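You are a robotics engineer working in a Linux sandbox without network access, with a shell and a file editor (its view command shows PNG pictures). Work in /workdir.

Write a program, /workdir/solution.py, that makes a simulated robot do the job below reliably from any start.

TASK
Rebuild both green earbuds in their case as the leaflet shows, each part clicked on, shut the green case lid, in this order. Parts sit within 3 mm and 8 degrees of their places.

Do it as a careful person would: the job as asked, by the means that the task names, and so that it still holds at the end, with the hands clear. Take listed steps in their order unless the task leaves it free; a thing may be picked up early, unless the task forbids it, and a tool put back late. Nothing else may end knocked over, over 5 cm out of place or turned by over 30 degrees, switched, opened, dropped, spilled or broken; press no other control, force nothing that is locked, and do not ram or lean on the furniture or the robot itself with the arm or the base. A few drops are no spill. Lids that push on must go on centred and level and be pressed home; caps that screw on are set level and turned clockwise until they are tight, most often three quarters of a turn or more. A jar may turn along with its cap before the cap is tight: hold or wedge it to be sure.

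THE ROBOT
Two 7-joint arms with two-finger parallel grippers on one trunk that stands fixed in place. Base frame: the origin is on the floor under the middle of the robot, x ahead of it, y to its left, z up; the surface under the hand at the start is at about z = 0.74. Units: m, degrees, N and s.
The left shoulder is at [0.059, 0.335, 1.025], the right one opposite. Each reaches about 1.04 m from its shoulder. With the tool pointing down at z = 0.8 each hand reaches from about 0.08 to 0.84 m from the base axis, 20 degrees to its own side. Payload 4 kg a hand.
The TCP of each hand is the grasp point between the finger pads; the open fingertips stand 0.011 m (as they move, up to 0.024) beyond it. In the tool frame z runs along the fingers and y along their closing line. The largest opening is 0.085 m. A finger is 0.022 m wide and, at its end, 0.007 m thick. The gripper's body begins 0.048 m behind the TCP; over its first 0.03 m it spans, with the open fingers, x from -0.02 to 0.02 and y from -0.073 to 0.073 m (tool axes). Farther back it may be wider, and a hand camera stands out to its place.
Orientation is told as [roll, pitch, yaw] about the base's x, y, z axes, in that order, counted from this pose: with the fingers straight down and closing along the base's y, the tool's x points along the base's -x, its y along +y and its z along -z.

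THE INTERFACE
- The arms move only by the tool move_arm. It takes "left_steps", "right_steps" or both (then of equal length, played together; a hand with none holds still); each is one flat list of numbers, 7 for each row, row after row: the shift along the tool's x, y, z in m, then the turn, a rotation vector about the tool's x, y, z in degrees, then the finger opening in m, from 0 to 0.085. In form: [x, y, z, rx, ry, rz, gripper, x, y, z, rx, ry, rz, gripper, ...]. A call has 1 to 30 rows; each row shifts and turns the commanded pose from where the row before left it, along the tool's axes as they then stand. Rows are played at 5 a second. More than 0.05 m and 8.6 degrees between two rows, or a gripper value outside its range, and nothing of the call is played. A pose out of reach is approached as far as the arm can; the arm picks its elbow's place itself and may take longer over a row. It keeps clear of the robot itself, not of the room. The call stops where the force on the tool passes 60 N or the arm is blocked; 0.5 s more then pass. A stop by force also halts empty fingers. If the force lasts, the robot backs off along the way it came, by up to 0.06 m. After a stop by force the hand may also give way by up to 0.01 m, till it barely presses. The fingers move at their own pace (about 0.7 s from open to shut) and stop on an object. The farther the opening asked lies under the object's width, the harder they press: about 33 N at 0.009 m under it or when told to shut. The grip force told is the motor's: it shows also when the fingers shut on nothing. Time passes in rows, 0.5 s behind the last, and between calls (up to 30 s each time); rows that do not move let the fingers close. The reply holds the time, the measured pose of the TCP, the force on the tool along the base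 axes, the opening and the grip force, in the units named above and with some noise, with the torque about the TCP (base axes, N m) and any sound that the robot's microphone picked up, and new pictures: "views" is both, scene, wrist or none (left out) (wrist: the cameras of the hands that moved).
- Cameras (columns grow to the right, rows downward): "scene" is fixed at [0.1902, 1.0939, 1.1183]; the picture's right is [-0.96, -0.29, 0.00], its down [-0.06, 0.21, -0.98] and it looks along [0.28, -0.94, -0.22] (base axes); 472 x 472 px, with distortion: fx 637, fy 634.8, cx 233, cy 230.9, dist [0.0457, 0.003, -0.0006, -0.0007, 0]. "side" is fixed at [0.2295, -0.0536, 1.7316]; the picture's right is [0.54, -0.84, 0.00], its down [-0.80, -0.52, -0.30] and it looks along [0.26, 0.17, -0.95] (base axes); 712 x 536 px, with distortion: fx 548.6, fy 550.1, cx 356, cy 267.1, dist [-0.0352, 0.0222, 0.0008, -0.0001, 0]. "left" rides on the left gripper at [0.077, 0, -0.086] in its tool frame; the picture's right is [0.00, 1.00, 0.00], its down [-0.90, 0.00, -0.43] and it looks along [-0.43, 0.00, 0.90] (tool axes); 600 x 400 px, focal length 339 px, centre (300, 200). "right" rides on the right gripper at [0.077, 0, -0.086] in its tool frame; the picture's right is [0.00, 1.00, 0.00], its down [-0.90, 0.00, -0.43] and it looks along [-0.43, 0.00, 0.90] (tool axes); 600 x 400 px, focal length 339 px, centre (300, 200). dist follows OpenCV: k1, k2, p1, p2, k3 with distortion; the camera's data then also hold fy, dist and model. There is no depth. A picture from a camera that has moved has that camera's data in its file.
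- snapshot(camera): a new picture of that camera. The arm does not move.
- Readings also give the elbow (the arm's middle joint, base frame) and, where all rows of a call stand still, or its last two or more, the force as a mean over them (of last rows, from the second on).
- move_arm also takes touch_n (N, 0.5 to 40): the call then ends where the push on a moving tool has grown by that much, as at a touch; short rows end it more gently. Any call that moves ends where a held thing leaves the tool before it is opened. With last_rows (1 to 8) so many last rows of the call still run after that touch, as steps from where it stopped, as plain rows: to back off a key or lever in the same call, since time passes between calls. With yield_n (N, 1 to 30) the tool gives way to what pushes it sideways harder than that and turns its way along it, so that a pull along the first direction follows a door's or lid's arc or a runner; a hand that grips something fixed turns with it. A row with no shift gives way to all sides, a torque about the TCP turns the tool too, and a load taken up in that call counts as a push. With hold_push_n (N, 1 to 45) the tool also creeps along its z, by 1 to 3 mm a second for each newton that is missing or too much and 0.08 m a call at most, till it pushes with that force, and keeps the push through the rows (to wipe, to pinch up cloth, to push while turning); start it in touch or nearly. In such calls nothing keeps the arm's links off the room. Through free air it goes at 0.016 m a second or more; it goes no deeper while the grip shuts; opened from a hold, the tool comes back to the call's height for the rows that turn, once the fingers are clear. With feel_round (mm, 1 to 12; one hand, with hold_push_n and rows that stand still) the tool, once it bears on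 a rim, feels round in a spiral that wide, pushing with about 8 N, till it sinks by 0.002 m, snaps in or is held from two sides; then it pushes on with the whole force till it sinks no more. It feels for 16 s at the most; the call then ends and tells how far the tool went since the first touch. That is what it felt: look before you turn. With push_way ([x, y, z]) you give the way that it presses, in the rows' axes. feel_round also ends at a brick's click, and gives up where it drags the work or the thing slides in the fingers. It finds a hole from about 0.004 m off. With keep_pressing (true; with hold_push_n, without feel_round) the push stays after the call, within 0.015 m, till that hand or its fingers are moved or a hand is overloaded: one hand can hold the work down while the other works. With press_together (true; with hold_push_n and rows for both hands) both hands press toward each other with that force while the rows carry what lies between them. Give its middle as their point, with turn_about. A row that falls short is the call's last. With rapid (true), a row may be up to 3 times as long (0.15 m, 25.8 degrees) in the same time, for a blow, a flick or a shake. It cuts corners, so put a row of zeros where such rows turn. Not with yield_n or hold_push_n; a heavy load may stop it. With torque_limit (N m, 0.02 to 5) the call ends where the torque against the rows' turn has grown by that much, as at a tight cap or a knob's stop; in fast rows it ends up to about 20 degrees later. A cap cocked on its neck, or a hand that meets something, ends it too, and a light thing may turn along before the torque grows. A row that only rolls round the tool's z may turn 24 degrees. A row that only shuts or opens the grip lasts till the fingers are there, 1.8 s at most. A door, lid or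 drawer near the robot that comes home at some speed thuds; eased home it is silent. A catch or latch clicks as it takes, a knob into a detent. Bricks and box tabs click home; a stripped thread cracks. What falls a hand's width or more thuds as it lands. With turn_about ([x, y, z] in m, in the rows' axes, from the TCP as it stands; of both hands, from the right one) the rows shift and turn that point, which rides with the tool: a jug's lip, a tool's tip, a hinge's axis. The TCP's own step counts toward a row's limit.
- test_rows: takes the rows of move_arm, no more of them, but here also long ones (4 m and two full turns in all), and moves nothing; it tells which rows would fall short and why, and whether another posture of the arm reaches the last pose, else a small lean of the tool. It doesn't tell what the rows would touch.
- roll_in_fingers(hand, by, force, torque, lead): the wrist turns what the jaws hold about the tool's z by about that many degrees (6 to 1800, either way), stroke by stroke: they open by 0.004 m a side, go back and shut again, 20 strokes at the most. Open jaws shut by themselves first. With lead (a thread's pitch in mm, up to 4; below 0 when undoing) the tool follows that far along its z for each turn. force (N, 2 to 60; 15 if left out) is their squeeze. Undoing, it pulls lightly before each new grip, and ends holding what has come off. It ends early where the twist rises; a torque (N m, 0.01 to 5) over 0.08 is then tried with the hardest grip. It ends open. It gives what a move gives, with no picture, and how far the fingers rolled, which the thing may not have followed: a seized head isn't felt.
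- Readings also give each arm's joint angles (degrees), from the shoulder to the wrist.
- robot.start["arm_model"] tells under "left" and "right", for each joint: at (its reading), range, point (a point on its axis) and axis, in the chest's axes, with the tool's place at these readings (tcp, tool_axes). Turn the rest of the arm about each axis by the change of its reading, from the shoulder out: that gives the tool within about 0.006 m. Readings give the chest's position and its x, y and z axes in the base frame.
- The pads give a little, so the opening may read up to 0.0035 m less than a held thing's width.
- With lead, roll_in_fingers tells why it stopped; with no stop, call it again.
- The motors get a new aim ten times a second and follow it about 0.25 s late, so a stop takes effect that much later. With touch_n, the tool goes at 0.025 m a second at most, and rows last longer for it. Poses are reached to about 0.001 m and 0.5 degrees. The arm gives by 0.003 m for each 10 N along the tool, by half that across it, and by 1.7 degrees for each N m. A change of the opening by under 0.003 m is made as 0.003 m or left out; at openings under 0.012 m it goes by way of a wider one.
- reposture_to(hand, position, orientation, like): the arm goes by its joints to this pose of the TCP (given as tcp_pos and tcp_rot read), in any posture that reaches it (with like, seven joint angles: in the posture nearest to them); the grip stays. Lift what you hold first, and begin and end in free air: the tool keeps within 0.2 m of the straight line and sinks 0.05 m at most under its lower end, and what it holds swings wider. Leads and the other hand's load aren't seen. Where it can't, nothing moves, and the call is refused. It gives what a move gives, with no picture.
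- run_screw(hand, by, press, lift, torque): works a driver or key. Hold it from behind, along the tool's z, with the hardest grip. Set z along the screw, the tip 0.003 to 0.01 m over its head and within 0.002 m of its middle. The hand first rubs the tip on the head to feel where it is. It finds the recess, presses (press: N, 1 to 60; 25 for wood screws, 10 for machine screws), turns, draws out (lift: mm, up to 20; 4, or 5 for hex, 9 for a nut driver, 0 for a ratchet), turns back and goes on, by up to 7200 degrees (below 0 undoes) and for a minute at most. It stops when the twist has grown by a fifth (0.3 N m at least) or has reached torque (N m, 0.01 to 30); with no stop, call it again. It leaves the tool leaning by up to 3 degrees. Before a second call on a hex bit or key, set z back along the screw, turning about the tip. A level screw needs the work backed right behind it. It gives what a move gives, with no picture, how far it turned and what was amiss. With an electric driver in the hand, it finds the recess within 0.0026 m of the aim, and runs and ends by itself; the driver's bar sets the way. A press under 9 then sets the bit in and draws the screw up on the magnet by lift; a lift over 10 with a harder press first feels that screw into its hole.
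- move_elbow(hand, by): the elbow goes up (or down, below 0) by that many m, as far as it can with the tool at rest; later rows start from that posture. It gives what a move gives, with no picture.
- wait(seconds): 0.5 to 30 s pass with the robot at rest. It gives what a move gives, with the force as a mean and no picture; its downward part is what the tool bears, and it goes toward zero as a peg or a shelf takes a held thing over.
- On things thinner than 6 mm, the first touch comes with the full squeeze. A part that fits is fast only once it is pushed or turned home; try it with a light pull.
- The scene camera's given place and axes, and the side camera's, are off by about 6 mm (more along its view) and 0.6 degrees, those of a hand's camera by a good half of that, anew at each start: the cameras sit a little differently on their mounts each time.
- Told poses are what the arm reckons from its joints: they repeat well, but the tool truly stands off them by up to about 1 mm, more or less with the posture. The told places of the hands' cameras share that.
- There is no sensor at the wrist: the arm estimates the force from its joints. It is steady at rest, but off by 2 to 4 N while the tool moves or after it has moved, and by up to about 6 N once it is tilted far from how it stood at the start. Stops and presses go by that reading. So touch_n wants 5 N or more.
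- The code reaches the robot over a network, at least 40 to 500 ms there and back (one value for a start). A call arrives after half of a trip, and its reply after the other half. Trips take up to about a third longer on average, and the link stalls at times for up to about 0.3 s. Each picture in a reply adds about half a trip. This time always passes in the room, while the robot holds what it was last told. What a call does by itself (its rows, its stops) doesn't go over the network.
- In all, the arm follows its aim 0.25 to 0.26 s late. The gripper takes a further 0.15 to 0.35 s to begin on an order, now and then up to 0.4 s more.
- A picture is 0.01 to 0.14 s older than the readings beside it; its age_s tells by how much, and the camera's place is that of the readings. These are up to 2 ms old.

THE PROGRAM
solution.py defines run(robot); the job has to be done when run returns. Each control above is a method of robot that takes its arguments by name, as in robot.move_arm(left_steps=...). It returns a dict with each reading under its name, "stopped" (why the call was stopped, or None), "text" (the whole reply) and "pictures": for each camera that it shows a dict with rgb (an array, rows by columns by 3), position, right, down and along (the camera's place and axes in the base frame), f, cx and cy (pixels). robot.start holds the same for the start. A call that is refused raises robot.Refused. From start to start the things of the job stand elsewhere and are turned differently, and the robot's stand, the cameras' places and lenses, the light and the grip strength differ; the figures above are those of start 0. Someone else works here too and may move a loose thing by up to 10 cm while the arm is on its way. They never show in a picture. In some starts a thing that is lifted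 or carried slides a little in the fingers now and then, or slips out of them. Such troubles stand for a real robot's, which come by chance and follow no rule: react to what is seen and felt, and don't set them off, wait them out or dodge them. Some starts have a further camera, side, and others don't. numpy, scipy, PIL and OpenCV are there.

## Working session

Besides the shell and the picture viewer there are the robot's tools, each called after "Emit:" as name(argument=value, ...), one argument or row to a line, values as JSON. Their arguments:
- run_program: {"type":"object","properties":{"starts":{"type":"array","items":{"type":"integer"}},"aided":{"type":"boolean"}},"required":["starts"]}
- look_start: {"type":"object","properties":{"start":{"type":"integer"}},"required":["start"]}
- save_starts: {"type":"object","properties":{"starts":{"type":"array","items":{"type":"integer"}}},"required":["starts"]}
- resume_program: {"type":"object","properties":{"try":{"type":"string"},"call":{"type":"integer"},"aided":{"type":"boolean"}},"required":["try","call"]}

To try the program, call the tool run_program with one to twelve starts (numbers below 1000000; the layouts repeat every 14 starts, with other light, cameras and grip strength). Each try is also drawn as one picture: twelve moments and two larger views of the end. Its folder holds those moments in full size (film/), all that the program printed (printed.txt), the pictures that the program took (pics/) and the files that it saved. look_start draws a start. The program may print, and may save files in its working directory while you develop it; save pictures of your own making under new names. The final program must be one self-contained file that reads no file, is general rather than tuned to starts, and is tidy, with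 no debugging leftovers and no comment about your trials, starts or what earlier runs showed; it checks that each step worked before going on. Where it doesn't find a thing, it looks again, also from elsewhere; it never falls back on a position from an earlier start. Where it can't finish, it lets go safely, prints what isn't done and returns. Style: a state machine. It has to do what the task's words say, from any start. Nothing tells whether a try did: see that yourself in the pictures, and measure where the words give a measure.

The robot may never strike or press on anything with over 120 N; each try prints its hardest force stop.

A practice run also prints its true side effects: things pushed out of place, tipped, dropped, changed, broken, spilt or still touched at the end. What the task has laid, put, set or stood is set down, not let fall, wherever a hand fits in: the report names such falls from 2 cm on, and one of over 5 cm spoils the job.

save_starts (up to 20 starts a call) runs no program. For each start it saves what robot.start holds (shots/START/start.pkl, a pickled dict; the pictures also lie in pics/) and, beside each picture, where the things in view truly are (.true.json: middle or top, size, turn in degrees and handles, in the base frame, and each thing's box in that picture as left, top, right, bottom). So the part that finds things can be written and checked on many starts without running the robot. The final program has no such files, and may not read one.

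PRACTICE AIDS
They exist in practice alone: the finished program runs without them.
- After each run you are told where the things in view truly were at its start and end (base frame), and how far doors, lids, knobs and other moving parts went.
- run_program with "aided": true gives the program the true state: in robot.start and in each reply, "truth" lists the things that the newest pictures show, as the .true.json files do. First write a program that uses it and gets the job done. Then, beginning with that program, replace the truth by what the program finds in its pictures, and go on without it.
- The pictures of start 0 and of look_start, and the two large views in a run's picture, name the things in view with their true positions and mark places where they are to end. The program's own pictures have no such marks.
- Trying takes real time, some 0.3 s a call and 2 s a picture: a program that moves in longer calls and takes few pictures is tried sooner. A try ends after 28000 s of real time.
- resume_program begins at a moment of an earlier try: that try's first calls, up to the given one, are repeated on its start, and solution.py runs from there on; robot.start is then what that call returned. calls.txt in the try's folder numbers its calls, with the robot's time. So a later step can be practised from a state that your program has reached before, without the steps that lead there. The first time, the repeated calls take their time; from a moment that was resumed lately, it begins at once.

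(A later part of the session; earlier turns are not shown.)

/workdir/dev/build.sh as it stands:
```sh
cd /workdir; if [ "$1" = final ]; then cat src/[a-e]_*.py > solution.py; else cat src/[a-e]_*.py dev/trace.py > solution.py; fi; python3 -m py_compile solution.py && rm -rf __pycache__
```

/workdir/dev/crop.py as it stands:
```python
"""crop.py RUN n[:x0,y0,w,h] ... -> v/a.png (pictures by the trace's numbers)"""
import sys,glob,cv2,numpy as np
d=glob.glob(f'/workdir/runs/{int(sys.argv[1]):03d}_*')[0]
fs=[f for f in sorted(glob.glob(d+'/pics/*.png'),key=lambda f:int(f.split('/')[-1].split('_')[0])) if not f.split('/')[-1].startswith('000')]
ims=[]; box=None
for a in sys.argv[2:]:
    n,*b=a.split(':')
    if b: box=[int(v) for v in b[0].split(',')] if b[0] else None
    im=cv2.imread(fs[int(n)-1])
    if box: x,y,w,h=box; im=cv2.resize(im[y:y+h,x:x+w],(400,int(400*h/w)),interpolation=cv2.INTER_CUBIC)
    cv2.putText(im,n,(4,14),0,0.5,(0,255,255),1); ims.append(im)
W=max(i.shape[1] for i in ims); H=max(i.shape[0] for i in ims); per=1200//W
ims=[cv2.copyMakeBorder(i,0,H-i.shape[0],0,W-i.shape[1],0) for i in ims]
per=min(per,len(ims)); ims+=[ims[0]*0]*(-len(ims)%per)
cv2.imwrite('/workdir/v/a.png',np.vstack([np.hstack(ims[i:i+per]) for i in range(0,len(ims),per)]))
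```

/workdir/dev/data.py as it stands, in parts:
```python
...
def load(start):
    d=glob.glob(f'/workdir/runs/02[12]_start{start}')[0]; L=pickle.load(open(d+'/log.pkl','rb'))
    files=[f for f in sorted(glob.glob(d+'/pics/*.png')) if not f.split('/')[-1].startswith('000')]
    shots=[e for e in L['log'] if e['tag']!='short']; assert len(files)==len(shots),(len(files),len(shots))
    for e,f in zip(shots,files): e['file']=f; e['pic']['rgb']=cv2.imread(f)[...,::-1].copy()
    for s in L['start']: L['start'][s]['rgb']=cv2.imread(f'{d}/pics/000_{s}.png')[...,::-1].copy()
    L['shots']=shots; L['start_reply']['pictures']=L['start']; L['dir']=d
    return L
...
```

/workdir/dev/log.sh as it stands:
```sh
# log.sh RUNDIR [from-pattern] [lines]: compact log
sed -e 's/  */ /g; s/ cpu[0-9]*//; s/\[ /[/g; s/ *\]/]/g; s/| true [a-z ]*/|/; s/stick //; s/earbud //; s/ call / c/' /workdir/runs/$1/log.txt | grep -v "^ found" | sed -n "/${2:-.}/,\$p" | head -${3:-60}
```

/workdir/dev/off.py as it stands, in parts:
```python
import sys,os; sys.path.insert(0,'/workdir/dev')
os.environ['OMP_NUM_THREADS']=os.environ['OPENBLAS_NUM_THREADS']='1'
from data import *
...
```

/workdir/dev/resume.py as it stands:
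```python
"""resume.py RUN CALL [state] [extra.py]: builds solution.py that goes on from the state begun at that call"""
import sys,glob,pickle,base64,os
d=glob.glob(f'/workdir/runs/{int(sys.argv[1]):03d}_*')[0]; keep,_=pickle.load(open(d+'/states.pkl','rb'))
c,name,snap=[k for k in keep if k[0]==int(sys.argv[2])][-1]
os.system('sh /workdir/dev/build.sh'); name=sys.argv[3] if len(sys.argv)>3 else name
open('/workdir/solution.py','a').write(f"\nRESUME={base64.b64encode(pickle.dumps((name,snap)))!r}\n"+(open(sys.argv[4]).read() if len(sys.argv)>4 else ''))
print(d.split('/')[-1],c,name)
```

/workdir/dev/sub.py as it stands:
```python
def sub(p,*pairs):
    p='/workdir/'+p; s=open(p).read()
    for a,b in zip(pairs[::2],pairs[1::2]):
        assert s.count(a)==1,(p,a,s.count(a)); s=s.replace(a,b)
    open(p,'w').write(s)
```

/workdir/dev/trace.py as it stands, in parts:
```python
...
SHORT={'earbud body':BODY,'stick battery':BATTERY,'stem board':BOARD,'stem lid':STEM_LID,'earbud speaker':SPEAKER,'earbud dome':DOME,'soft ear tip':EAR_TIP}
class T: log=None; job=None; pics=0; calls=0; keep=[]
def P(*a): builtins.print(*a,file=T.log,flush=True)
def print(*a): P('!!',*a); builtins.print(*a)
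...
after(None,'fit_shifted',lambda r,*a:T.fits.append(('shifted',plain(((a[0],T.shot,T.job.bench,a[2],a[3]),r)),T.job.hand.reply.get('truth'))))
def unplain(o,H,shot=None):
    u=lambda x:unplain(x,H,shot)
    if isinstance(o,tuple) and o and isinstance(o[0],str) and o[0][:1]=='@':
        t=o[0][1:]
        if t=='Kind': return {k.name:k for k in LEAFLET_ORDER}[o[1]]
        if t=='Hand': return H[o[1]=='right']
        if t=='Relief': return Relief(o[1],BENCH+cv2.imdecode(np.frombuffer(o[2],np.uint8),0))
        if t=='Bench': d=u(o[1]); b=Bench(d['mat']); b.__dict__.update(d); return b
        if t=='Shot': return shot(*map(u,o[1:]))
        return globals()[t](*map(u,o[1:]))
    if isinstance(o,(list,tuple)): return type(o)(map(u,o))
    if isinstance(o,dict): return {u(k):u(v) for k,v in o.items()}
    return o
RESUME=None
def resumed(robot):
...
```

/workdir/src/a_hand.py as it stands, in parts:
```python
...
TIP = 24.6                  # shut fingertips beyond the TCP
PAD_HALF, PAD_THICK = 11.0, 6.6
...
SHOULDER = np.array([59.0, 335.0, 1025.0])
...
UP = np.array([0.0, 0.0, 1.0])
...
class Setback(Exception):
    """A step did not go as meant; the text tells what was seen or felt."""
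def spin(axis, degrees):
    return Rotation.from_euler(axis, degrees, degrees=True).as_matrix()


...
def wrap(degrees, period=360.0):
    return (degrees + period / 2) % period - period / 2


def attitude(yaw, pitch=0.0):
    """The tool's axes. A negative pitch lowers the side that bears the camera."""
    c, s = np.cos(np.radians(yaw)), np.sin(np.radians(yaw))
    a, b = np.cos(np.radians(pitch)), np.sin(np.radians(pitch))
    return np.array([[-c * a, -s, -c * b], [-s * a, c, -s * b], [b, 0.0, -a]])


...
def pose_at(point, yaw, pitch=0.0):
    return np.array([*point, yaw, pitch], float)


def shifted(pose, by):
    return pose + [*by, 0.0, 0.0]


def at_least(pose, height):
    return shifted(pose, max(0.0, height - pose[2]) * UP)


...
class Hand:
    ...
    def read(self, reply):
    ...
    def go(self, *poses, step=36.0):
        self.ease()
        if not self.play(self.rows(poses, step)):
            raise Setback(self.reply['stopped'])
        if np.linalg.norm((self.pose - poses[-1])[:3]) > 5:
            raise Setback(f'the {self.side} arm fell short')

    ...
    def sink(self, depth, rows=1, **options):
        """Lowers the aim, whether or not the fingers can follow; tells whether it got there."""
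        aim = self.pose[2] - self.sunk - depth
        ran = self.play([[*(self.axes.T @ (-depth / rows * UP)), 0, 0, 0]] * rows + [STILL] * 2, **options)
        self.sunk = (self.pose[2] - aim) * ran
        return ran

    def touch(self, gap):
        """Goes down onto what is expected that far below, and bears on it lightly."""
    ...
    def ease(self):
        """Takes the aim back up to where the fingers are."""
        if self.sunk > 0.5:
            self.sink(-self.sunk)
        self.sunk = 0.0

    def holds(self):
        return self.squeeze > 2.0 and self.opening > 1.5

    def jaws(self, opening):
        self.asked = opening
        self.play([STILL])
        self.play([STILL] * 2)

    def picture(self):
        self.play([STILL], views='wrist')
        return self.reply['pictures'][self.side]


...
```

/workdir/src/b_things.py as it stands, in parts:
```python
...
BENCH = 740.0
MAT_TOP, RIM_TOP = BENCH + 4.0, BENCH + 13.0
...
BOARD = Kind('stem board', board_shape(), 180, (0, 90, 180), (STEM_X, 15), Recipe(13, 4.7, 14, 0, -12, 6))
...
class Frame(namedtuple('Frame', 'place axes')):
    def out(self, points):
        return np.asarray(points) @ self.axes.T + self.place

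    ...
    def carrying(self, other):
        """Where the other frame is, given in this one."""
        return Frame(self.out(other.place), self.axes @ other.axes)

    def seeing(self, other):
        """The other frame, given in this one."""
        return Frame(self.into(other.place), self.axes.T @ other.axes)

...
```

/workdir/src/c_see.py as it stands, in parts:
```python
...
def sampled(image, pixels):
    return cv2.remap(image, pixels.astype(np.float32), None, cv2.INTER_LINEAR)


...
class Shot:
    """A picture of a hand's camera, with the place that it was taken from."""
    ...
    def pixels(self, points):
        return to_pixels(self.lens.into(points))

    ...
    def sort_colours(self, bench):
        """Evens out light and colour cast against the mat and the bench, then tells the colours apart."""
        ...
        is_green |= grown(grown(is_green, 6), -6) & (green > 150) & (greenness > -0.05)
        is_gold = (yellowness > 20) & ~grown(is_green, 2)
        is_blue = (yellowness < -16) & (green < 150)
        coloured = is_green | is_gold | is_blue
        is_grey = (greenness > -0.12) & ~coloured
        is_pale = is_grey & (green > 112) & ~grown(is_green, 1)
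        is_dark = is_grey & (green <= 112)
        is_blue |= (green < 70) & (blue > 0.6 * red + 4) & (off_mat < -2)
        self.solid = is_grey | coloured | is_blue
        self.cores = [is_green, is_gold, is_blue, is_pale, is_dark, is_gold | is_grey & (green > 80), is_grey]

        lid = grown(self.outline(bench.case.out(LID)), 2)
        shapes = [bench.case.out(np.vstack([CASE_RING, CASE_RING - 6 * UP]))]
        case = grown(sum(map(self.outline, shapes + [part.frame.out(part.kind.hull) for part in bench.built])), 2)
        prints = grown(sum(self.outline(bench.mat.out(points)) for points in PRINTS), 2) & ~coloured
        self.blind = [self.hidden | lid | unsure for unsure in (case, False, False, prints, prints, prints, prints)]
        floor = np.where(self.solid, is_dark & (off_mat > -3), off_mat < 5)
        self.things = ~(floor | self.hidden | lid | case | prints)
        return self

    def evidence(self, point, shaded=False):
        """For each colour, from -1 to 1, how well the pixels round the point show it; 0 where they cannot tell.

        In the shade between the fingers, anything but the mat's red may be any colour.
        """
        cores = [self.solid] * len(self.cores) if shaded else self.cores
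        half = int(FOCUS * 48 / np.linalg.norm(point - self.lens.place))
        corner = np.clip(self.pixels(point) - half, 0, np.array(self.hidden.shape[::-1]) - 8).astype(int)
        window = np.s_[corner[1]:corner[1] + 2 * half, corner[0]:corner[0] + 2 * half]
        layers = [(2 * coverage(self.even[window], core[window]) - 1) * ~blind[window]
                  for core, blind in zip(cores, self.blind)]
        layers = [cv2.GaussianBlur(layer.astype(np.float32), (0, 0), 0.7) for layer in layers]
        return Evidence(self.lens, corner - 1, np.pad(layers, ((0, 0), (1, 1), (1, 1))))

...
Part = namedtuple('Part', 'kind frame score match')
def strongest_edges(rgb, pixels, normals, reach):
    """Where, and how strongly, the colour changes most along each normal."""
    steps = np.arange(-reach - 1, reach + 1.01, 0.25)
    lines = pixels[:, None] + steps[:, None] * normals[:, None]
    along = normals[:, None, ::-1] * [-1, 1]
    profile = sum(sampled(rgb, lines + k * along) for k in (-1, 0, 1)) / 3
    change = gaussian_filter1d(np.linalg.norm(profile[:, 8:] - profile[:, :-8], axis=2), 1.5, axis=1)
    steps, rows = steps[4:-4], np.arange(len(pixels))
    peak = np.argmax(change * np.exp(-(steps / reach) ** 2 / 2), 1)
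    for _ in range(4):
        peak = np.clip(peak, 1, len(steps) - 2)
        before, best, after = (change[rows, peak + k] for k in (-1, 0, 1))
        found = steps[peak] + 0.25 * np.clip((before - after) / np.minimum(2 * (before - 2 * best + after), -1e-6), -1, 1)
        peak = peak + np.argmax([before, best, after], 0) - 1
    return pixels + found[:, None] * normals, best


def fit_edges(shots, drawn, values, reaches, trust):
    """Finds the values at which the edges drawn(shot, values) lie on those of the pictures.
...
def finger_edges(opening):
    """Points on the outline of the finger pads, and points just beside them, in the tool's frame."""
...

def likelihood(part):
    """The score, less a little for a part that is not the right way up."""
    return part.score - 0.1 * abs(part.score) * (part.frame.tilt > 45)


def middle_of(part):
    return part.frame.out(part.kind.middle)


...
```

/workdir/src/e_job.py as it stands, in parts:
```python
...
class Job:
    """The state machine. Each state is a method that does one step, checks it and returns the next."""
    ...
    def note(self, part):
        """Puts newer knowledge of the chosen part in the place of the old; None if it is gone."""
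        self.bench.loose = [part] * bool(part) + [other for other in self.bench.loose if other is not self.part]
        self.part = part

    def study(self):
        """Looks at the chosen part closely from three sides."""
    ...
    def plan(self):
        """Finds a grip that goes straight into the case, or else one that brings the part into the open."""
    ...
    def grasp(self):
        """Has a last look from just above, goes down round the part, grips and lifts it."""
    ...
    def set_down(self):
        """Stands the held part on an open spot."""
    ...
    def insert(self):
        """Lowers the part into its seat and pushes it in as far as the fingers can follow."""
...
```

```bash
cd /workdir; sed -i "s|d=glob.glob(f'/workdir/runs/{int(sys.argv\[1\]):03d}_\*')\[0\]|d='/workdir/runs/'+sys.argv[1]|" dev/crop.py dev/resume.py; python3 dev/crop.py 028_start2 82:220,170,160,160 87 81; sh dev/log.sh 028_start1 "study . stem board" 400 | grep -A7 "^bring\|^ jaws 4.7" | grep "shifted\|jaws 4.7\|touch\|press\|done\|!!" | cut -c1-110 | head -90
```

```text
 jaws 4.7 [-48.7 -19.1 6.1] y1 p-12 f2.6 o6.0 g24 snap
 shifted m1.00 s83 [-3.53] turn -3.2 pic65 |[-109.1 -19.9 37.] y180.0 T1
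!! bring: the stem board does not sit in the fingers as it should
 touch [-47.9 -19.7 6.] y-0 p-12 f2.5 o6.0 g24 snap
 jaws 4.7 [-48.2 -19.8 6.2] y-0 p-12 f2.5 o6.0 g6 snap
 shifted m1.00 s83 [-3.85] turn -6.2 pic70 |[-109.1 -19.9 37.] y-180.0 T0
!! bring: the stem board does not sit in the fingers as it should
 touch [-48.5 -19.6 6.] y-0 p-12 f2.7 o6.0 g7 snap
 jaws 4.7 [-48.3 -19.2 6.1] y-0 p-12 f2.3 o6.0 g24 snap
 shifted m1.00 s83 [-3.33] turn -2.5 pic75 |[-109.1 -19.9 37.] y-180.0 T1
!! bring: the stem board does not sit in the fingers as it should
 touch [-47.8 -18.5 6.2] y-0 p-12 f3.0 o6.0 g24 snap
 jaws 4.7 [-48.5 -18.7 6.] y0 p-12 f1.1 o6.0 g9 snap
 shifted m1.00 s82 [-3.09] turn -1.5 pic80 |[-108.1 -19.9 37.] y-180.0 T1
!! bring: the stem board does not sit in the fingers as it should
 touch [-49.1 -19. 6.] y0 p-12 f2.7 o6.0 g9 snap
 jaws 4.7 [-48.1 -18.5 6.3] y0 p-12 f2.6 o6.0 g4 snap
 shifted m0.99 s80 [-3.55] turn -1.2 pic85 |[-109.1 -19.9 37.] y-180.0 T1
!! bring: the stem board does not sit in the fingers as it should
 touch [-47.7 -19. 6.1] y0 p-12 f1.7 o6.0 g4 snap
 jaws 4.7 [-49.1 -18.2 6.] y0 p-12 f3.2 o6.0 g6 snap
 shifted m1.00 s85 [-4.11] turn -8.2 pic90 |[-108.1 -19.9 37.] y-179.0 T0
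!! bring: the stem board does not sit in the fingers as it should
 touch [-48.8 -19.3 6.1] y-0 p-12 f2.5 o6.0 g6 snap
 jaws 4.7 [-48.7 -18.6 6.] y0 p-12 f0.6 o6.5 g24 snap
 shifted m1.00 s91 [-0.44] turn -9.7 pic95 |[-109.1 -20.9 39.] y180.0 T13
 touch [22.8 14.7 15.] y0 p-12 f3.5 o6.0 g24 
 press [23.2 14.8 14.6] y0 p-12 f9.2 o6.0 g24 snap
 done pic97 |[9.9 15.1 16.] y-178.0 T0
 jaws 4.7 [-49.8 -19.5 5.7] y3 p-12 f3.3 o6.0 g5 
 shifted m1.00 s88 [-4.7] turn -11.6 pic119 |[-103.9 -20.1 37.] y0.0 T1
!! bring: the stem board does not sit in the fingers as it should
 touch [-47.8 -20.4 5.4] y0 p-12 f4.6 o6.0 g4 
 jaws 4.7 [-47.6 -20.3 5.6] y-0 p-12 f4.2 o6.0 g4 
 shifted m1.00 s90 [-5.2] turn -14.7 pic124 |[-103.9 -20.1 37.] y1.0 T0
!! bring: the stem board does not sit in the fingers as it should
 touch [-48.3 -20.2 5.6] y-0 p-12 f4.1 o6.0 g4 
 jaws 4.7 [-48.2 -19.3 5.3] y0 p-12 f2.8 o6.0 g5 
 shifted m1.00 s90 [-2.04] turn -20.2 pic129 |[-103.9 -19.1 39.] y-1.0 T10
 touch [22.1 -13.3 14.] y1 p-12 f4.5 o6.0 g6 snap
 press [22.1 -13.3 14.] y1 p-12 f4.5 o6.0 g6 snap
 done pic131 |[12.1 -13.1 16.] y-1.0 T0
 shifted m1.00 s179 [-0.23] turn -3.9 pic136 |[-82.9 -2.1 42.] y-179.0 T1
 touch [11.9 13.5 13.1] y-0 p0 f4.7 o9.5 g12 
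 press [11.6 13.2 11.9] y-0 p-0 f7.9 o9.5 g13 snap
 done pic138 |[10.1 13.9 16.] y-180.0 T0
 shifted m1.00 s174 [-0.58] turn -2.1 pic143 |[-85.1 1.1 39.] y0.0 T0
 touch [11.9 -12.7 15.2] y0 p-0 f3.1 o9.5 g17 
 press [11.7 -12.5 13.5] y0 p-0 f9.1 o9.5 g16 snap
 done pic145 |[10.9 -12.9 16.] y0.0 T0
 shifted m0.37 s16 [-5.83] turn 16.9 pic150 |[-85.1 0.1 38.] y-130.0 T0
!! bring: the speaker does not sit in the fingers as it should
 touch [-59.6 0.8 6.3] y-0 p-0 f3.4 o12.5 g10 snap
 shifted m0.51 s23 [-4.99] turn 14.4 pic155 |[-85.1 0.1 39.] y-129.0 T3
!! bring: the speaker does not sit in the fingers as it should
 touch [-59.5 0.7 5.4] y-0 p-0 f3.2 o12.5 g11 snap
 shifted m0.32 s14 [-4.41] turn 12.1 pic160 |[-84.1 1.1 39.] y-128.0 T1
!! bring: the speaker does not sit in the fingers as it should
 touch [-60. 0.5 6.2] y0 p0 f2.4 o12.5 g12 snap
 shifted m0.21 s7 [-5.44] turn 16.0 pic165 |[-85.1 0.1 38.] y-127.0 T0
!! bring: the speaker does not sit in the fingers as it should
 touch [-60.1 0.9 6.3] y-0 p-0 f2.9 o12.5 g11 snap
 shifted m0.38 s21 [-2.67] turn 2.1 pic170 |[-84.1 0.1 39.] y-127.0 T0
!! bring: the speaker does not sit in the fingers as it should
 touch [-60.2 0.9 5.9] y-0 p0 f3.2 o12.5 g10 snap
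 shifted m0.27 s15 [-3.] turn 0.0 pic175 |[-85.1 0.1 38.] y-127.0 T0
!! bring: the speaker does not sit in the fingers as it should
 touch [-60.3 1.1 6.4] y0 p0 f2.0 o12.5 g10 snap
 shifted m0.37 s17 [-4.76] turn 12.6 pic180 |[-85.1 0.1 38.] y-126.0 T1
!! bring: the speaker does not sit in the fingers as it should
 touch [-59.5 0.6 5.9] y-0 p0 f1.8 o12.0 g11 snap
 shifted m0.23 s13 [-2.27] turn -2.5 pic185 |[-85.1 0.1 38.] y-127.0 T0
!! bring: the speaker does not sit in the fingers as it should
 touch [-59.7 0.5 6.2] y-0 p0 f2.6 o12.5 g11 snap
 shifted m0.18 s10 [-2.97] turn 0.5 pic190 |[-85.1 0.1 39.] y-126.0 T0
!! bring: the speaker does not sit in the fingers as it should
 touch [-59.7 0.3 6.] y0 p0 f2.0 o12.5 g11 snap
 shifted m0.25 s13 [-2.03] turn -0.3 pic195 |[-83.1 0.1 38.] y-126.0 T0
!! bring: the speaker does not sit in the fingers as it should
!! Not done: the speaker of the left earbud.
!! Not done: the speaker of the right earbud.
!! Not done: the dome of the left earbud.
!! Not done: the dome of the right earbud.
```

View /workdir/v/a.png

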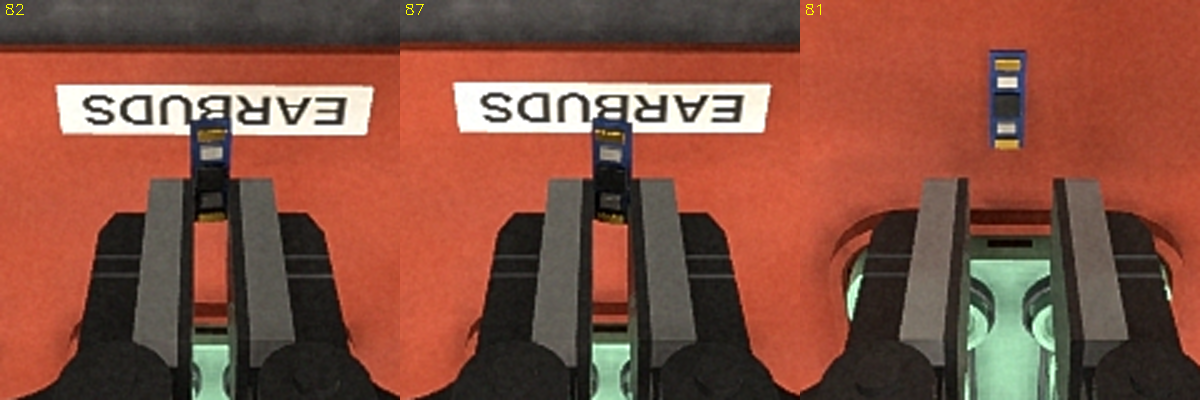

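```bash
cd /workdir; python3 dev/crop.py 028_start1 150:220,170,160,160 175 136 95 129 65
```

```text
(no output)
```

View /workdir/v/a.png

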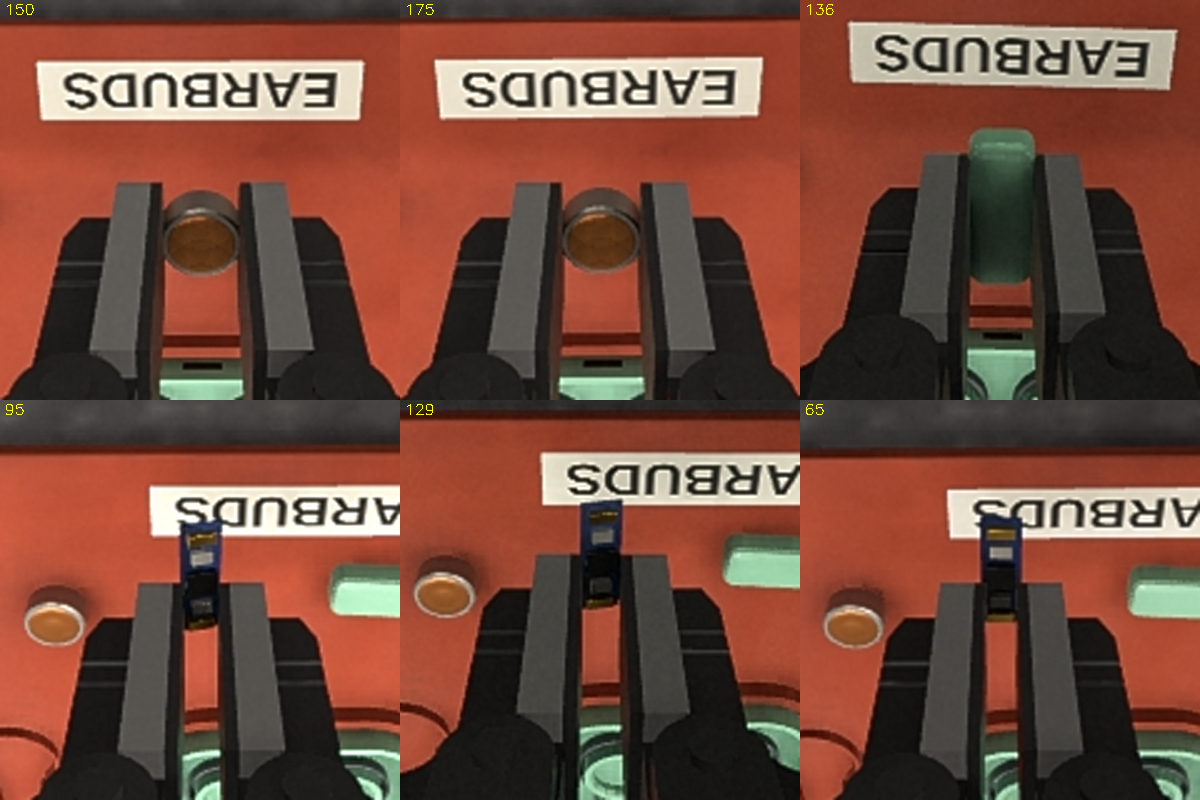

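```bash
cd /workdir; python3 - <<'E'
import sys; sys.path.insert(0,'dev')
from sub import sub
sub('src/c_see.py',
"""        self.solid = is_grey | coloured | is_blue
        self.cores""","""        self.cores""",
"np.where(self.solid, is_dark","np.where(is_grey | coloured | is_blue, is_dark",
'''    def evidence(self, point, shaded=False):
        """For each colour, from -1 to 1, how well the pixels round the point show it; 0 where they cannot tell.

        In the shade between the fingers, anything but the mat's red may be any colour.
        """
        cores = [self.solid] * len(self.cores) if shaded else self.cores
''','''    def evidence(self, point):
        """For each colour, from -1 to 1, how well the pixels round the point show it; 0 where they cannot tell."""
''',"zip(cores, self.blind)","zip(self.cores, self.blind)",
'''def likelihood(''','''def ends_in_fingers(shot, kind, held):
    """How far along its length each end of a held part lies from where it should, seen against the mat."""
    frame, reach = shot.tool.carrying(held), np.arange(-5, 5, 0.05)
    rows = shot.pixels(frame.out(kind.hull))[:, 1]
    redness = cv2.GaussianBlur(shot.even[..., 0] - shot.even[..., 1], (0, 0), 0.5)
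    profiles = []
    for end in kind.hull[[rows.argmin(), rows.argmax()]]:
        way = np.sign(end[0])
        lines = [[(end[0] + way * out, y, end[2]) for out in reach] for y in (-1, 0, 1)]
        profiles.append((way, sampled(redness, shot.pixels(frame.out(lines))).mean(0)))
    mat = np.percentile([profile for _, profile in profiles], 85)
    return np.array([way * reach[np.argmax(profile > 0.72 * max(mat, 70))] for way, profile in profiles])


def likelihood(''')
E
cat > dev/rep.py <<'E'
"""offline replay of a run's fits"""
import sys,os,glob,pickle,time
os.environ['OMP_NUM_THREADS']=os.environ['OPENBLAS_NUM_THREADS']='1'
for f in sorted(glob.glob('/workdir/src/[a-e]_*.py')): exec(compile(open(f).read(),f,'exec'))
s=open('/workdir/dev/trace.py').read(); exec(s[s.index('def unplain'):s.index('RESUME=None')]); exec(s[s.index('SHORT='):s.index('class T:')])
cv2.setNumThreads(1); np.set_printoptions(suppress=True,linewidth=200,precision=2)
class FH(Hand):
    def __init__(s,side): s.side=side; s.sign=1 if side=='left' else -1; s.shoulder=SHOULDER*[1,s.sign,1]
def open_run(name):
    d='/workdir/runs/'+name; keep,fits=pickle.load(open(d+'/states.pkl','rb')); H=[FH('left'),FH('right')]
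    for h,a in zip(H,keep[-1][2][1]): h.__dict__.update(a)
    fs=[f for f in sorted(glob.glob(d+'/pics/*.png'),key=lambda f:int(f.split('/')[-1].split('_')[0])) if not f.split('/')[-1].startswith('000')]
    def shot(n,tool,lens,opening):
        h=FH('left'); h.told_lens_axes=h.lens_axes=np.eye(3); h.tcp=tool.place-TIP*tool.axes[:,2]; h.lens_place,h.lens_axes=tool.seeing(lens); h.opening=opening
        s=Shot(h,dict(rgb=cv2.imread(fs[n-1])[...,::-1],right=tool.axes[:,0],down=tool.axes[:,1],along=tool.axes[:,2])); s.n=n; return s
    return keep,fits,lambda o:unplain(o,H,shot),H
def true_of(truth,kind,point):
    c=[t for t in truth or [] if SHORT.get(t['name']) is kind]
    return min(c,key=lambda t:np.linalg.norm(1000*np.array(t['centre'])-point)) if c else None
E
cat > dev/t20.py <<'E'
from rep import *
for name in sys.argv[1:]:
    keep,fits,u,H=open_run(name)
    for tag,d,truth in fits:
        if tag=='shifted' and len(d[0][3])==1:
            (part,shot,bench,_,_),r=u(d); shot.sort_colours(bench); held=shot.tool.seeing(part.frame); e=ends_in_fingers(shot,part.kind,held); t=true_of(truth,part.kind,middle_of(part))
            print(shot.n,part.kind.name[-5:],e,round(e.mean(),2),(1000*np.array(t['centre'])-middle_of(part)).round(1),t['tilt'],round(r[1][0],2))
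E
cd dev; python3 t20.py 028_start1 028_start2
```

```text
29  body [-0.9  1.4] 0.25 [-1.   0.2  0.2] 0 -0.03
36  body [-1.35  0.9 ] -0.22 [-1.   0.3 -0.6] 0 -0.46
47 ttery [0.65 1.15] 0.9 [-1.3  0.   1.3] 2 -0.05
54 ttery [0.75 1.25] 1.0 [-0.8  0.2  1.2] 0 -0.26
65 board [5.  0.9] 2.95 [-0.7 -0.4  0.2] 1 -3.53
70 board [5.  0.9] 2.95 [-0.8  0.2 -0. ] 0 -3.85
75 board [5.   1.05] 3.02 [-0.7  0.3  0.4] 1 -3.33
80 board [5.   0.85] 2.92 [-1.1 -0.1  0.5] 1 -3.09
85 board [5.   0.85] 2.92 [-0.6 -0.2  0.1] 1 -3.55
90 board [5.  0.8] 2.9 [-0.1  0.2  0.2] 0 -4.11
95 board [5.  2.3] 3.65 [-1.3 -0.6  2. ] 13 -0.44
119 board [5.   0.85] 2.92 [0.5 0.2 0.2] 1 -4.7
124 board [5.  0.4] 2.7 [-0.4  0.1  0.1] 0 -5.2
129 board [5.  2.1] 3.55 [0.2 0.1 2.2] 10 -2.04
136 m lid [-1.45  1.  ] -0.22 [-1.1 -0.3  2. ] 1 -0.23
143 m lid [-1.6   0.55] -0.52 [-0.6  0.3 -0.3] 0 -0.58
150 eaker [0.65 1.15] 0.9 [-0.2 -0.2  0.2] 0 -5.83
155 eaker [1.05 1.7 ] 1.37 [-0.8 -0.2  0.6] 3 -4.99
160 eaker [1.15 1.7 ] 1.42 [0.1 0.4 0.9] 1 -4.41
165 eaker [0.8 1.4] 1.1 [-1.  -0.3  0.5] 0 -5.44
170 eaker [1.2  1.75] 1.47 [-0.3  0.4  0.6] 0 -2.67
175 eaker [0.4 0.7] 0.55 [-0.4 -0.1 -0.2] 0 -3.0
180 eaker [0.9  1.55] 1.22 [-0.7 -0.5  0.5] 1 -4.76
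185 eaker [0.75 1.25] 1.0 [-0.7 -0.2  0.4] 0 -2.27
190 eaker [0.75 1.35] 1.05 [-1.1 -0.2  1.1] 0 -2.97
195 eaker [1.45 1.85] 1.65 [ 0.3 -0.3  0.5] 0 -2.03
29  body [-0.85  1.1 ] 0.12 [-1.4 -0.8 -0.2] 0 -0.32
53  body [-1.1   0.85] -0.12 [-0.9 -0.1  0.1] 0 -0.38
60 ttery [0.65 1.05] 0.85 [0.2 0.2 0.5] 2 -0.19
71 ttery [0.2  0.65] 0.42 [-0.5  0.   0.8] 0 -0.49
82 board [5.   1.45] 3.22 [ 0.2 -0.4  1.3] 6 -3.44
87 board [5.  1.4] 3.2 [-0.3  0.5  0.5] 11 -2.62
122 board [5.  0.7] 2.85 [-0.  -0.6 -0.1] 0 -4.74
127 board [5.  0.9] 2.95 [-0.3  0.   0.5] 0 -4.45
132 board [5.   0.55] 2.77 [-0.1 -0.3  0.6] 2 -4.53
137 board [-4.95  0.95] -2.0 [-0.3 -0.   0.3] 1 -3.49
142 board [5.   0.95] 2.97 [ 0.3  0.2 -0.1] 0 -4.25
147 board [5.   0.85] 2.92 [-0.3  0.2  0.3] 0 -3.02
```

```bash
cd /workdir; cat > dev/t21.py <<'E'
from rep import *
keep,fits,u,H=open_run(sys.argv[1]); want=[int(a) for a in sys.argv[2:]]; ims=[]
for tag,d,truth in fits:
    if tag=='shifted' and d[0][1][1] in want:
        (part,shot,bench,_,_),r=u(d); c=shot.pixels(middle_of(part)).round().astype(int)-33; Z=6
        im=cv2.resize(shot.rgb[c[1]:c[1]+66,c[0]:c[0]+66,::-1].astype(np.uint8),None,fx=Z,fy=Z,interpolation=cv2.INTER_CUBIC)
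        px=lambda p:np.round((shot.pixels(p)-c+0.5)*Z-0.5).astype(np.int32)
        cv2.polylines(im,[cv2.convexHull(px(part.frame.out(part.kind.hull)))],True,(255,255,0),1)
        for p in px(shot.tool.out(finger_edges(shot.opening)[0])): cv2.circle(im,tuple(map(int,p)),1,(0,255,255),-1)
        cv2.putText(im,str(shot.n),(4,14),0,0.5,(0,255,255),1); ims.append(im)
ims+=[ims[0]*0]*(-len(ims)%3); cv2.imwrite('/workdir/v/a.png',np.vstack([np.hstack(ims[i:i+3]) for i in range(0,len(ims),3)]))
E
cd dev; python3 t21.py 028_start1 47 143 149 150 169 170; sh log.sh 028_start1 "study . speaker" 16
```

```text
study r speaker c998 t1243
 seen speaker [-216. -72.5 3.2] y-1 t0 s76 m1.00 True 3 pic148 |[-217.1 -72.9 3.] y-131.0 T0
 grip right [-216. -72.5 3.] y0 p0 o22.0 sq9.0 floor 740.0 held [0. 0. 3.] -> False
grasp r speaker c1010 t1254
 shifted m0.70 s50 [-0.05 0.04] turn -0.0 pic149 |[-217.1 -72.9 3.] y-131.0 T0
 touch [-215.7 -72.6 -0.6] y0 p-0 f2.7 o22.5 g0 snap
 jaws 9.0 [-215.9 -72.5 2.8] y0 p0 f0.2 o12.5 g11 snap
bring r speaker c1026 t1274
 shifted m0.37 s16 [-5.83] turn 16.9 pic150 |[-85.1 0.1 38.] y-130.0 T0
!! bring: the speaker does not sit in the fingers as it should
recover r speaker c1030 t1278
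set_down r speaker c1031 t1279
 touch [-59.6 0.8 6.3] y-0 p-0 f3.4 o12.5 g10 snap
 jaws 24.0 [-59.8 0.7 6.3] y-0 p-0 f0.8 o24.5 g0 snap
study r speaker c1039 t1290
 seen speaker [-59.6 0.7 7.2] y-0 t0 s75 m0.98 True 3 pic153 |[-60.1 1.1 7.] y-130.0 T0
```

View /workdir/v/a.png

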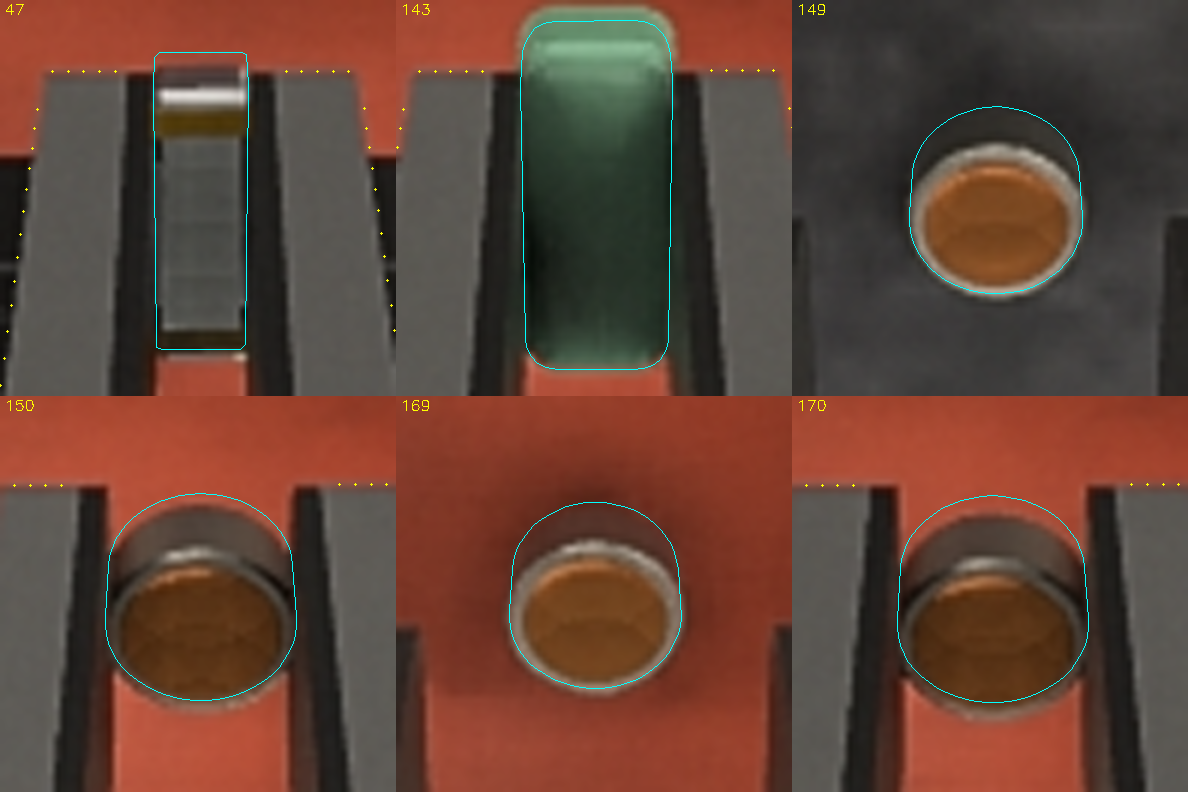

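```bash
cd /workdir/dev; cat > t22.py <<'E'
from rep import *
for name in sys.argv[1:]:
    keep,fits,u,H=open_run(name); out={}
    for tag,d,truth in fits:
        if tag=='shifted':
            (part,shot,bench,w,_),r=u(d); t=true_of(truth,part.kind,middle_of(part)); c=1000*np.array(t['centre'])
            if len(w)==2: last=(c-middle_of(r[0]),r[1],shot.tool.yaw)
            else:
                shot.sort_colours(bench); held=shot.tool.seeing(part.frame); e=ends_in_fingers(shot,part.kind,held)
                print(shot.n,part.kind.name[-5:],'floor',last[0].round(1),last[1].round(1),round(wrap(last[2]-180)),'hand',(c-middle_of(part)).round(1),held.place.round(1),e)
E
python3 t22.py 028_start1 | grep -v board; grep -A8 "^grasp r speaker" ../runs/028_start1/log.txt | grep "grip\|touch\|jaws 9" | head -12
```

```text
29  body floor [-1.4 -0.  -0.8] [0.3 0. ] 4 hand [-1.   0.2  0.2] [-0.3  0.   1.1] [-0.9  1.4]
36  body floor [ 0.1  1.1 -0.8] [-0.5 -0.2] -144 hand [-1.   0.3 -0.6] [-0.3  0.   1.1] [-1.35  0.9 ]
47 ttery floor [-0.6 -0.1 -0. ] [0.4 0. ] 0 hand [-1.3  0.   1.3] [-0.2 -0.   0. ] [0.65 1.15]
54 ttery floor [-0.8  0.9 -0. ] [ 0.3 -0.4] -63 hand [-0.8  0.2  1.2] [-0.3  0.   0. ] [0.75 1.25]
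136 m lid floor [-0.  -0.2  0. ] [ 0.2 -0.1] 86 hand [-1.1 -0.3  2. ] [-0.3  0.   1.3] [-1.45  1.  ]
143 m lid floor [-0.1  0.1  0. ] [ 0.  -0.2] -79 hand [-0.6  0.3 -0.3] [-0.2 -0.   1.3] [-1.6   0.55]
150 eaker floor [-1.  -0.4 -0.2] [-0.  0.] 0 hand [-0.2 -0.2  0.2] [0. 0. 3.] [0.65 1.15]
155 eaker floor [-0.5  0.3 -0.2] [-0.   0.1] 0 hand [-0.8 -0.2  0.6] [ 0.4 -0.   3. ] [1.05 1.7 ]
160 eaker floor [-0.8  0.4 -0.2] [-0.1  0. ] 0 hand [0.1 0.4 0.9] [0. 0. 3.] [1.15 1.7 ]
165 eaker floor [-0.5  0.4 -0.2] [ 0.1 -0. ] 0 hand [-1.  -0.3  0.5] [ 0.1 -0.   3. ] [0.8 1.4]
170 eaker floor [-1.   0.4 -0.2] [0. 0.] 0 hand [-0.3  0.4  0.6] [-0.2  0.   3. ] [1.2  1.75]
175 eaker floor [-1.   0.3 -0.2] [ 0.1 -0.1] 0 hand [-0.4 -0.1 -0.2] [0.2 0.  3. ] [0.4 0.7]
180 eaker floor [-0.5  0.4 -0.2] [0.1 0.1] 0 hand [-0.7 -0.5  0.5] [0.1 0.  3. ] [0.9  1.55]
185 eaker floor [-0.4  0.4 -0.2] [-0.2  0.1] 0 hand [-0.7 -0.2  0.4] [ 0.3 -0.   3. ] [0.75 1.25]
190 eaker floor [-0.7  0.4 -0.2] [-0.1  0.3] 0 hand [-1.1 -0.2  1.1] [0.4 0.  3. ] [0.75 1.35]
195 eaker floor [-0.9 -0.1 -0.2] [0.  0.1] 0 hand [ 0.3 -0.3  0.5] [-0.  0.  3.] [1.45 1.85]
    touch [-215.7  -72.6   -0.6] y0 p-0 f2.7 o22.5 g0 snap
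    jaws 9.0 [-215.9  -72.5    2.8] y0 p0 f0.2 o12.5 g11 snap
    touch [-60.    1.3   3.6] y0 p0 f1.5 o22.5 g0 snap
    jaws 9.0 [-59.3   0.7   6.5] y0 p0 f-1.5 o12.5 g11 snap
    touch [-59.9   0.5   3.5] y-0 p0 f1.9 o22.5 g0 snap
    jaws 9.0 [-60.4   0.8   6.7] y0 p0 f-1.0 o12.5 g12 snap
    touch [-59.3   0.6   3.7] y0 p0 f2.5 o22.0 g0 snap
    jaws 9.0 [-59.7   0.6   6.9] y0 p0 f-1.4 o12.5 g11 snap
    touch [-60.4   0.9   3.5] y-0 p0 f2.8 o21.5 g0 snap
    jaws 9.0 [-60.2   0.7   6.6] y-0 p0 f-0.8 o12.5 g10 snap
    touch [-60.2   0.6   3.7] y0 p0 f1.6 o22.5 g0 snap
    jaws 9.0 [-59.6   0.7   7.1] y-0 p0 f-1.2 o12.5 g11 snap
```

```bash
cd /workdir; cat > dev/x_board.py <<'E'
def experiment(j):
    h=j.hand; case=j.bench.case; home=case.out([-60,0,4.]); rng=np.random.default_rng(0)
    def truth():
        h.picture(); t=min([t for t in h.reply['truth'] if t['name']=='stem board'],key=lambda t:np.linalg.norm(1000*np.array(t['centre'])-home)); return 1000*np.array(t['centre']),wrap(t['yaw'],180),t['tilt']
    h.jaws(13); h.go(pose_at(home+[11,0,25],0,-12)); res={}
    for rep in range(REPS):
      for v in VARIANTS:
        pitch,sq,deep,dx=v
        c,yaw,tilt=truth()
        if tilt>3 or np.linalg.norm((c-home)[:2])>22: P('lost',c-home,tilt); break
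        pose=pose_at([*(c[:2]+rng.normal(0,.3,2)+[0.7,0]),MAT_TOP]-attitude(yaw,pitch)@[PAD_HALF*(pitch!=0)+dx,0,0],yaw,pitch)
        h.go(shifted(pose,3.5*UP),step=12.); h.touch(3.5)
        if deep: h.sink(deep)
        h.jaws(sq); o,g=h.opening,h.squeeze; up=pose_at(home+[11,0,14]+[-dx,0,0],0,pitch); out='ok'
        try:
            if not h.holds(): raise Setback('miss')
            h.go(shifted(h.pose,10*UP),step=4.); h.go(up,shifted(up,[-12,12,0]),shifted(up,[0,-12,0]),up,shifted(up,[-12,12,0]),up)
            c,yaw,tilt=truth(); out=f"T{tilt}z{c[2]-h.pose[2]+11*abs(np.sin(np.radians(pitch)))-1.1:.0f}g{h.squeeze:.0f}" if h.holds() else 'gone'
            h.touch(10)
        except Setback as e: out=str(e)[:4].upper()
        h.ease(); h.jaws(13); h.go(at_least(h.pose,BENCH+22),step=10.); res.setdefault(v,[]).append(out)
    for v in res: P(v,' '.join(res[v]))
Job.experiment=experiment
REPS=8; VARIANTS=[(-12,4.7,0,0),(-12,2.5,0,0),(-12,0,0,0),(-12,3.5,3,0),(-20,3.5,0,0),(-6,3.5,3,0),(-12,3.5,0,-3)]
E
grep "^study r stem board" runs/028_start2/log.txt | head -3; python3 dev/resume.py 028_start2 488 experiment dev/x_board.py
```

```text
study r stem board call 451 t569 cpu18
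study r stem board call 488 t622 cpu20
study r stem board call 530 t671 cpu20
028_start2 488 experiment
```

Emit:
resume_program(
  try="028_start2",
  call=488,
  aided=true,
)

```text
start 2: the program ran to its end; ended at 883 s after 183 calls; force stops 0; side effects: none; picture: runs/029_start2/film.png
truly, at the start (base frame, m): earbud body middle [0.639, 0.098, 0.745], turned -34.0 degrees; earbud body middle [0.65, 0.257, 0.742], turned 164.0 degrees; stick battery middle [0.531, 0.089, 0.746], turned -69.0 degrees; stem board middle [0.516, 0.186, 0.745], turned -78.0 degrees; stem lid middle [0.599, 0.182, 0.747], turned -104.0 degrees; earbud speaker middle [0.412, 0.099, 0.743], turned 166.0 degrees; earbud dome middle [0.594, -0.082, 0.751], turned 101.0 degrees; soft ear tip middle [0.397, 0.156, 0.744], turned -42.0 degrees; stick battery middle [0.477, -0.054, 0.746], turned -82.0 degrees; stem board middle [0.531, -0.029, 0.746], turned -108.0 degrees; stem lid middle [0.546, -0.127, 0.747], turned -85.0 degrees; earbud speaker middle [0.591, -0.232, 0.743], turned -107.0 degrees; earbud dome middle [0.417, -0.143, 0.747], turned 17.0 degrees; soft ear tip middle [0.495, 0.114, 0.748], turned -8.0 degrees; green case lid middle [0.611, 0.03, 0.777], turned to 106.0 degrees (shut 0.0, open 106.0); green earbud case middle [0.558, 0.03, 0.748], turned -90.0 degrees
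truly, at the end (base frame, m): earbud body middle [0.56, 0.017, 0.751], turned -180.0 degrees; earbud body middle [0.56, 0.044, 0.751], turned -180.0 degrees; stick battery middle [0.57, 0.017, 0.753], turned 1.0 degrees; stem board middle [0.516, 0.186, 0.745], turned -78.0 degrees; stem lid middle [0.599, 0.182, 0.747], turned -104.0 degrees; earbud speaker middle [0.412, 0.099, 0.743], turned 166.0 degrees; earbud dome middle [0.594, -0.082, 0.751], turned 101.0 degrees; soft ear tip middle [0.397, 0.156, 0.744], turned -42.0 degrees; stick battery middle [0.57, 0.044, 0.753], turned 1.0 degrees; stem board middle [0.498, 0.031, 0.747], turned 1.0 degrees; stem lid middle [0.546, -0.127, 0.747], turned -85.0 degrees; earbud speaker middle [0.591, -0.232, 0.743], turned -107.0 degrees; earbud dome middle [0.417, -0.143, 0.747], turned 17.0 degrees; soft ear tip middle [0.495, 0.114, 0.748], turned -8.0 degrees; green case lid middle [0.612, 0.031, 0.777], turned to 106.0 degrees (shut 0.0, open 106.0); green earbud case middle [0.559, 0.03, 0.748], turned -90.0 degrees
truly, parts that move: green case lid turns from 0 (shut) to 106 (open) degrees: 106 at the start, 106 to 106 on the way, 106 at the end
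Not done: the stem board of the left earbud.
Not done: the stem board of the right earbud.
Not done: the stem lid of the left earbud.
Not done: the stem lid of the right earbud.
Not done: the speaker of the left earbud.
Not done: the speaker of the right earbud.
Not done: the dome of the left earbud.
Not done: the dome of the right earbud.
Not done: the ear tip of the left earbud.
Not done: the ear tip of the right earbud.
Not done: shutting the lid.
```

```bash
cd /workdir; grep -v "^    " runs/029_start2/log.txt | cut -c1-200 | grep -v "Not done"
```

```text
lost [-0.61765119  0.83484817  3.        ] 90
lost [-0.61765119  0.83484817  3.        ] 90
lost [-0.61765119  0.83484817  3.        ] 90
lost [-0.61765119  0.83484817  3.        ] 90
lost [-0.61765119  0.83484817  3.        ] 90
lost [-0.61765119  0.83484817  3.        ] 90
lost [-0.61765119  0.83484817  3.        ] 90
(-12, 4.7, 0, 0) T1z1g30 T0z-0g6
(-12, 2.5, 0, 0) T8z1g30 T0z1g30
(-12, 0, 0, 0) T0z1g30 T6z1g31
(-12, 3.5, 3, 0) T0z0g30 MISS
(-20, 3.5, 0, 0) T1z0g11
(-6, 3.5, 3, 0) T0z0g11
(-12, 3.5, 0, -3) T0z1g30
end call 183 cpu 1
```

```bash
cd /workdir; python3 - <<'E'
s=open('dev/x_board.py').read()
s=s.replace("""        if tilt>3 or np.linalg.norm((c-home)[:2])>22: P('lost',c-home,tilt); break
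""","""        for _ in range(4):
          if tilt>3 or np.linalg.norm((c-home)[:2])>22:
            P('lost',(c-home).round(),tilt); j.moves=0
            try:
                ax=spin('z',yaw)@spin('x',tilt); j.note(Part(BOARD,Frame(c-ax@BOARD.middle,ax),50,1)); j.study(); j.upright=False; j.plan(); j.grasp(); j.set_down()
            except Setback as e: P('setback',e); j.grip=None
            h.ease(); h.jaws(13); h.go(at_least(h.pose,BENCH+38)); h.go(pose_at(home+[11,0,34],0,-12)); c,yaw,tilt=truth()
        if tilt>3: break
""").replace("if deep: h.sink(deep)","if deep: h.sink(deep)\n        z0=h.pose[2]; f0=h.push").replace("res.setdefault(v,[]).append(out)","res.setdefault(v,[]).append(out); P('  ',v,out,f'f{f0:.1f} o{o:.1f} g{g:.0f} dz{dz:.1f}')").replace("o,g=h.opening,h.squeeze;","o,g=h.opening,h.squeeze; dz=h.pose[2]-z0;")
s=s[:s.index('REPS=8')]+"REPS=12; VARIANTS=[(-12,4.0,0,0),(-12,4.0,-1.3,0),(-20,4.0,0,0),(-20,4.0,-1.3,0),(-30,4.0,0,0),(-6,4.0,0,0)]\n"
open('dev/x_board.py','w').write(s)
E
python3 dev/resume.py 028_start2 488 experiment dev/x_board.py
```

```text
028_start2 488 experiment
```

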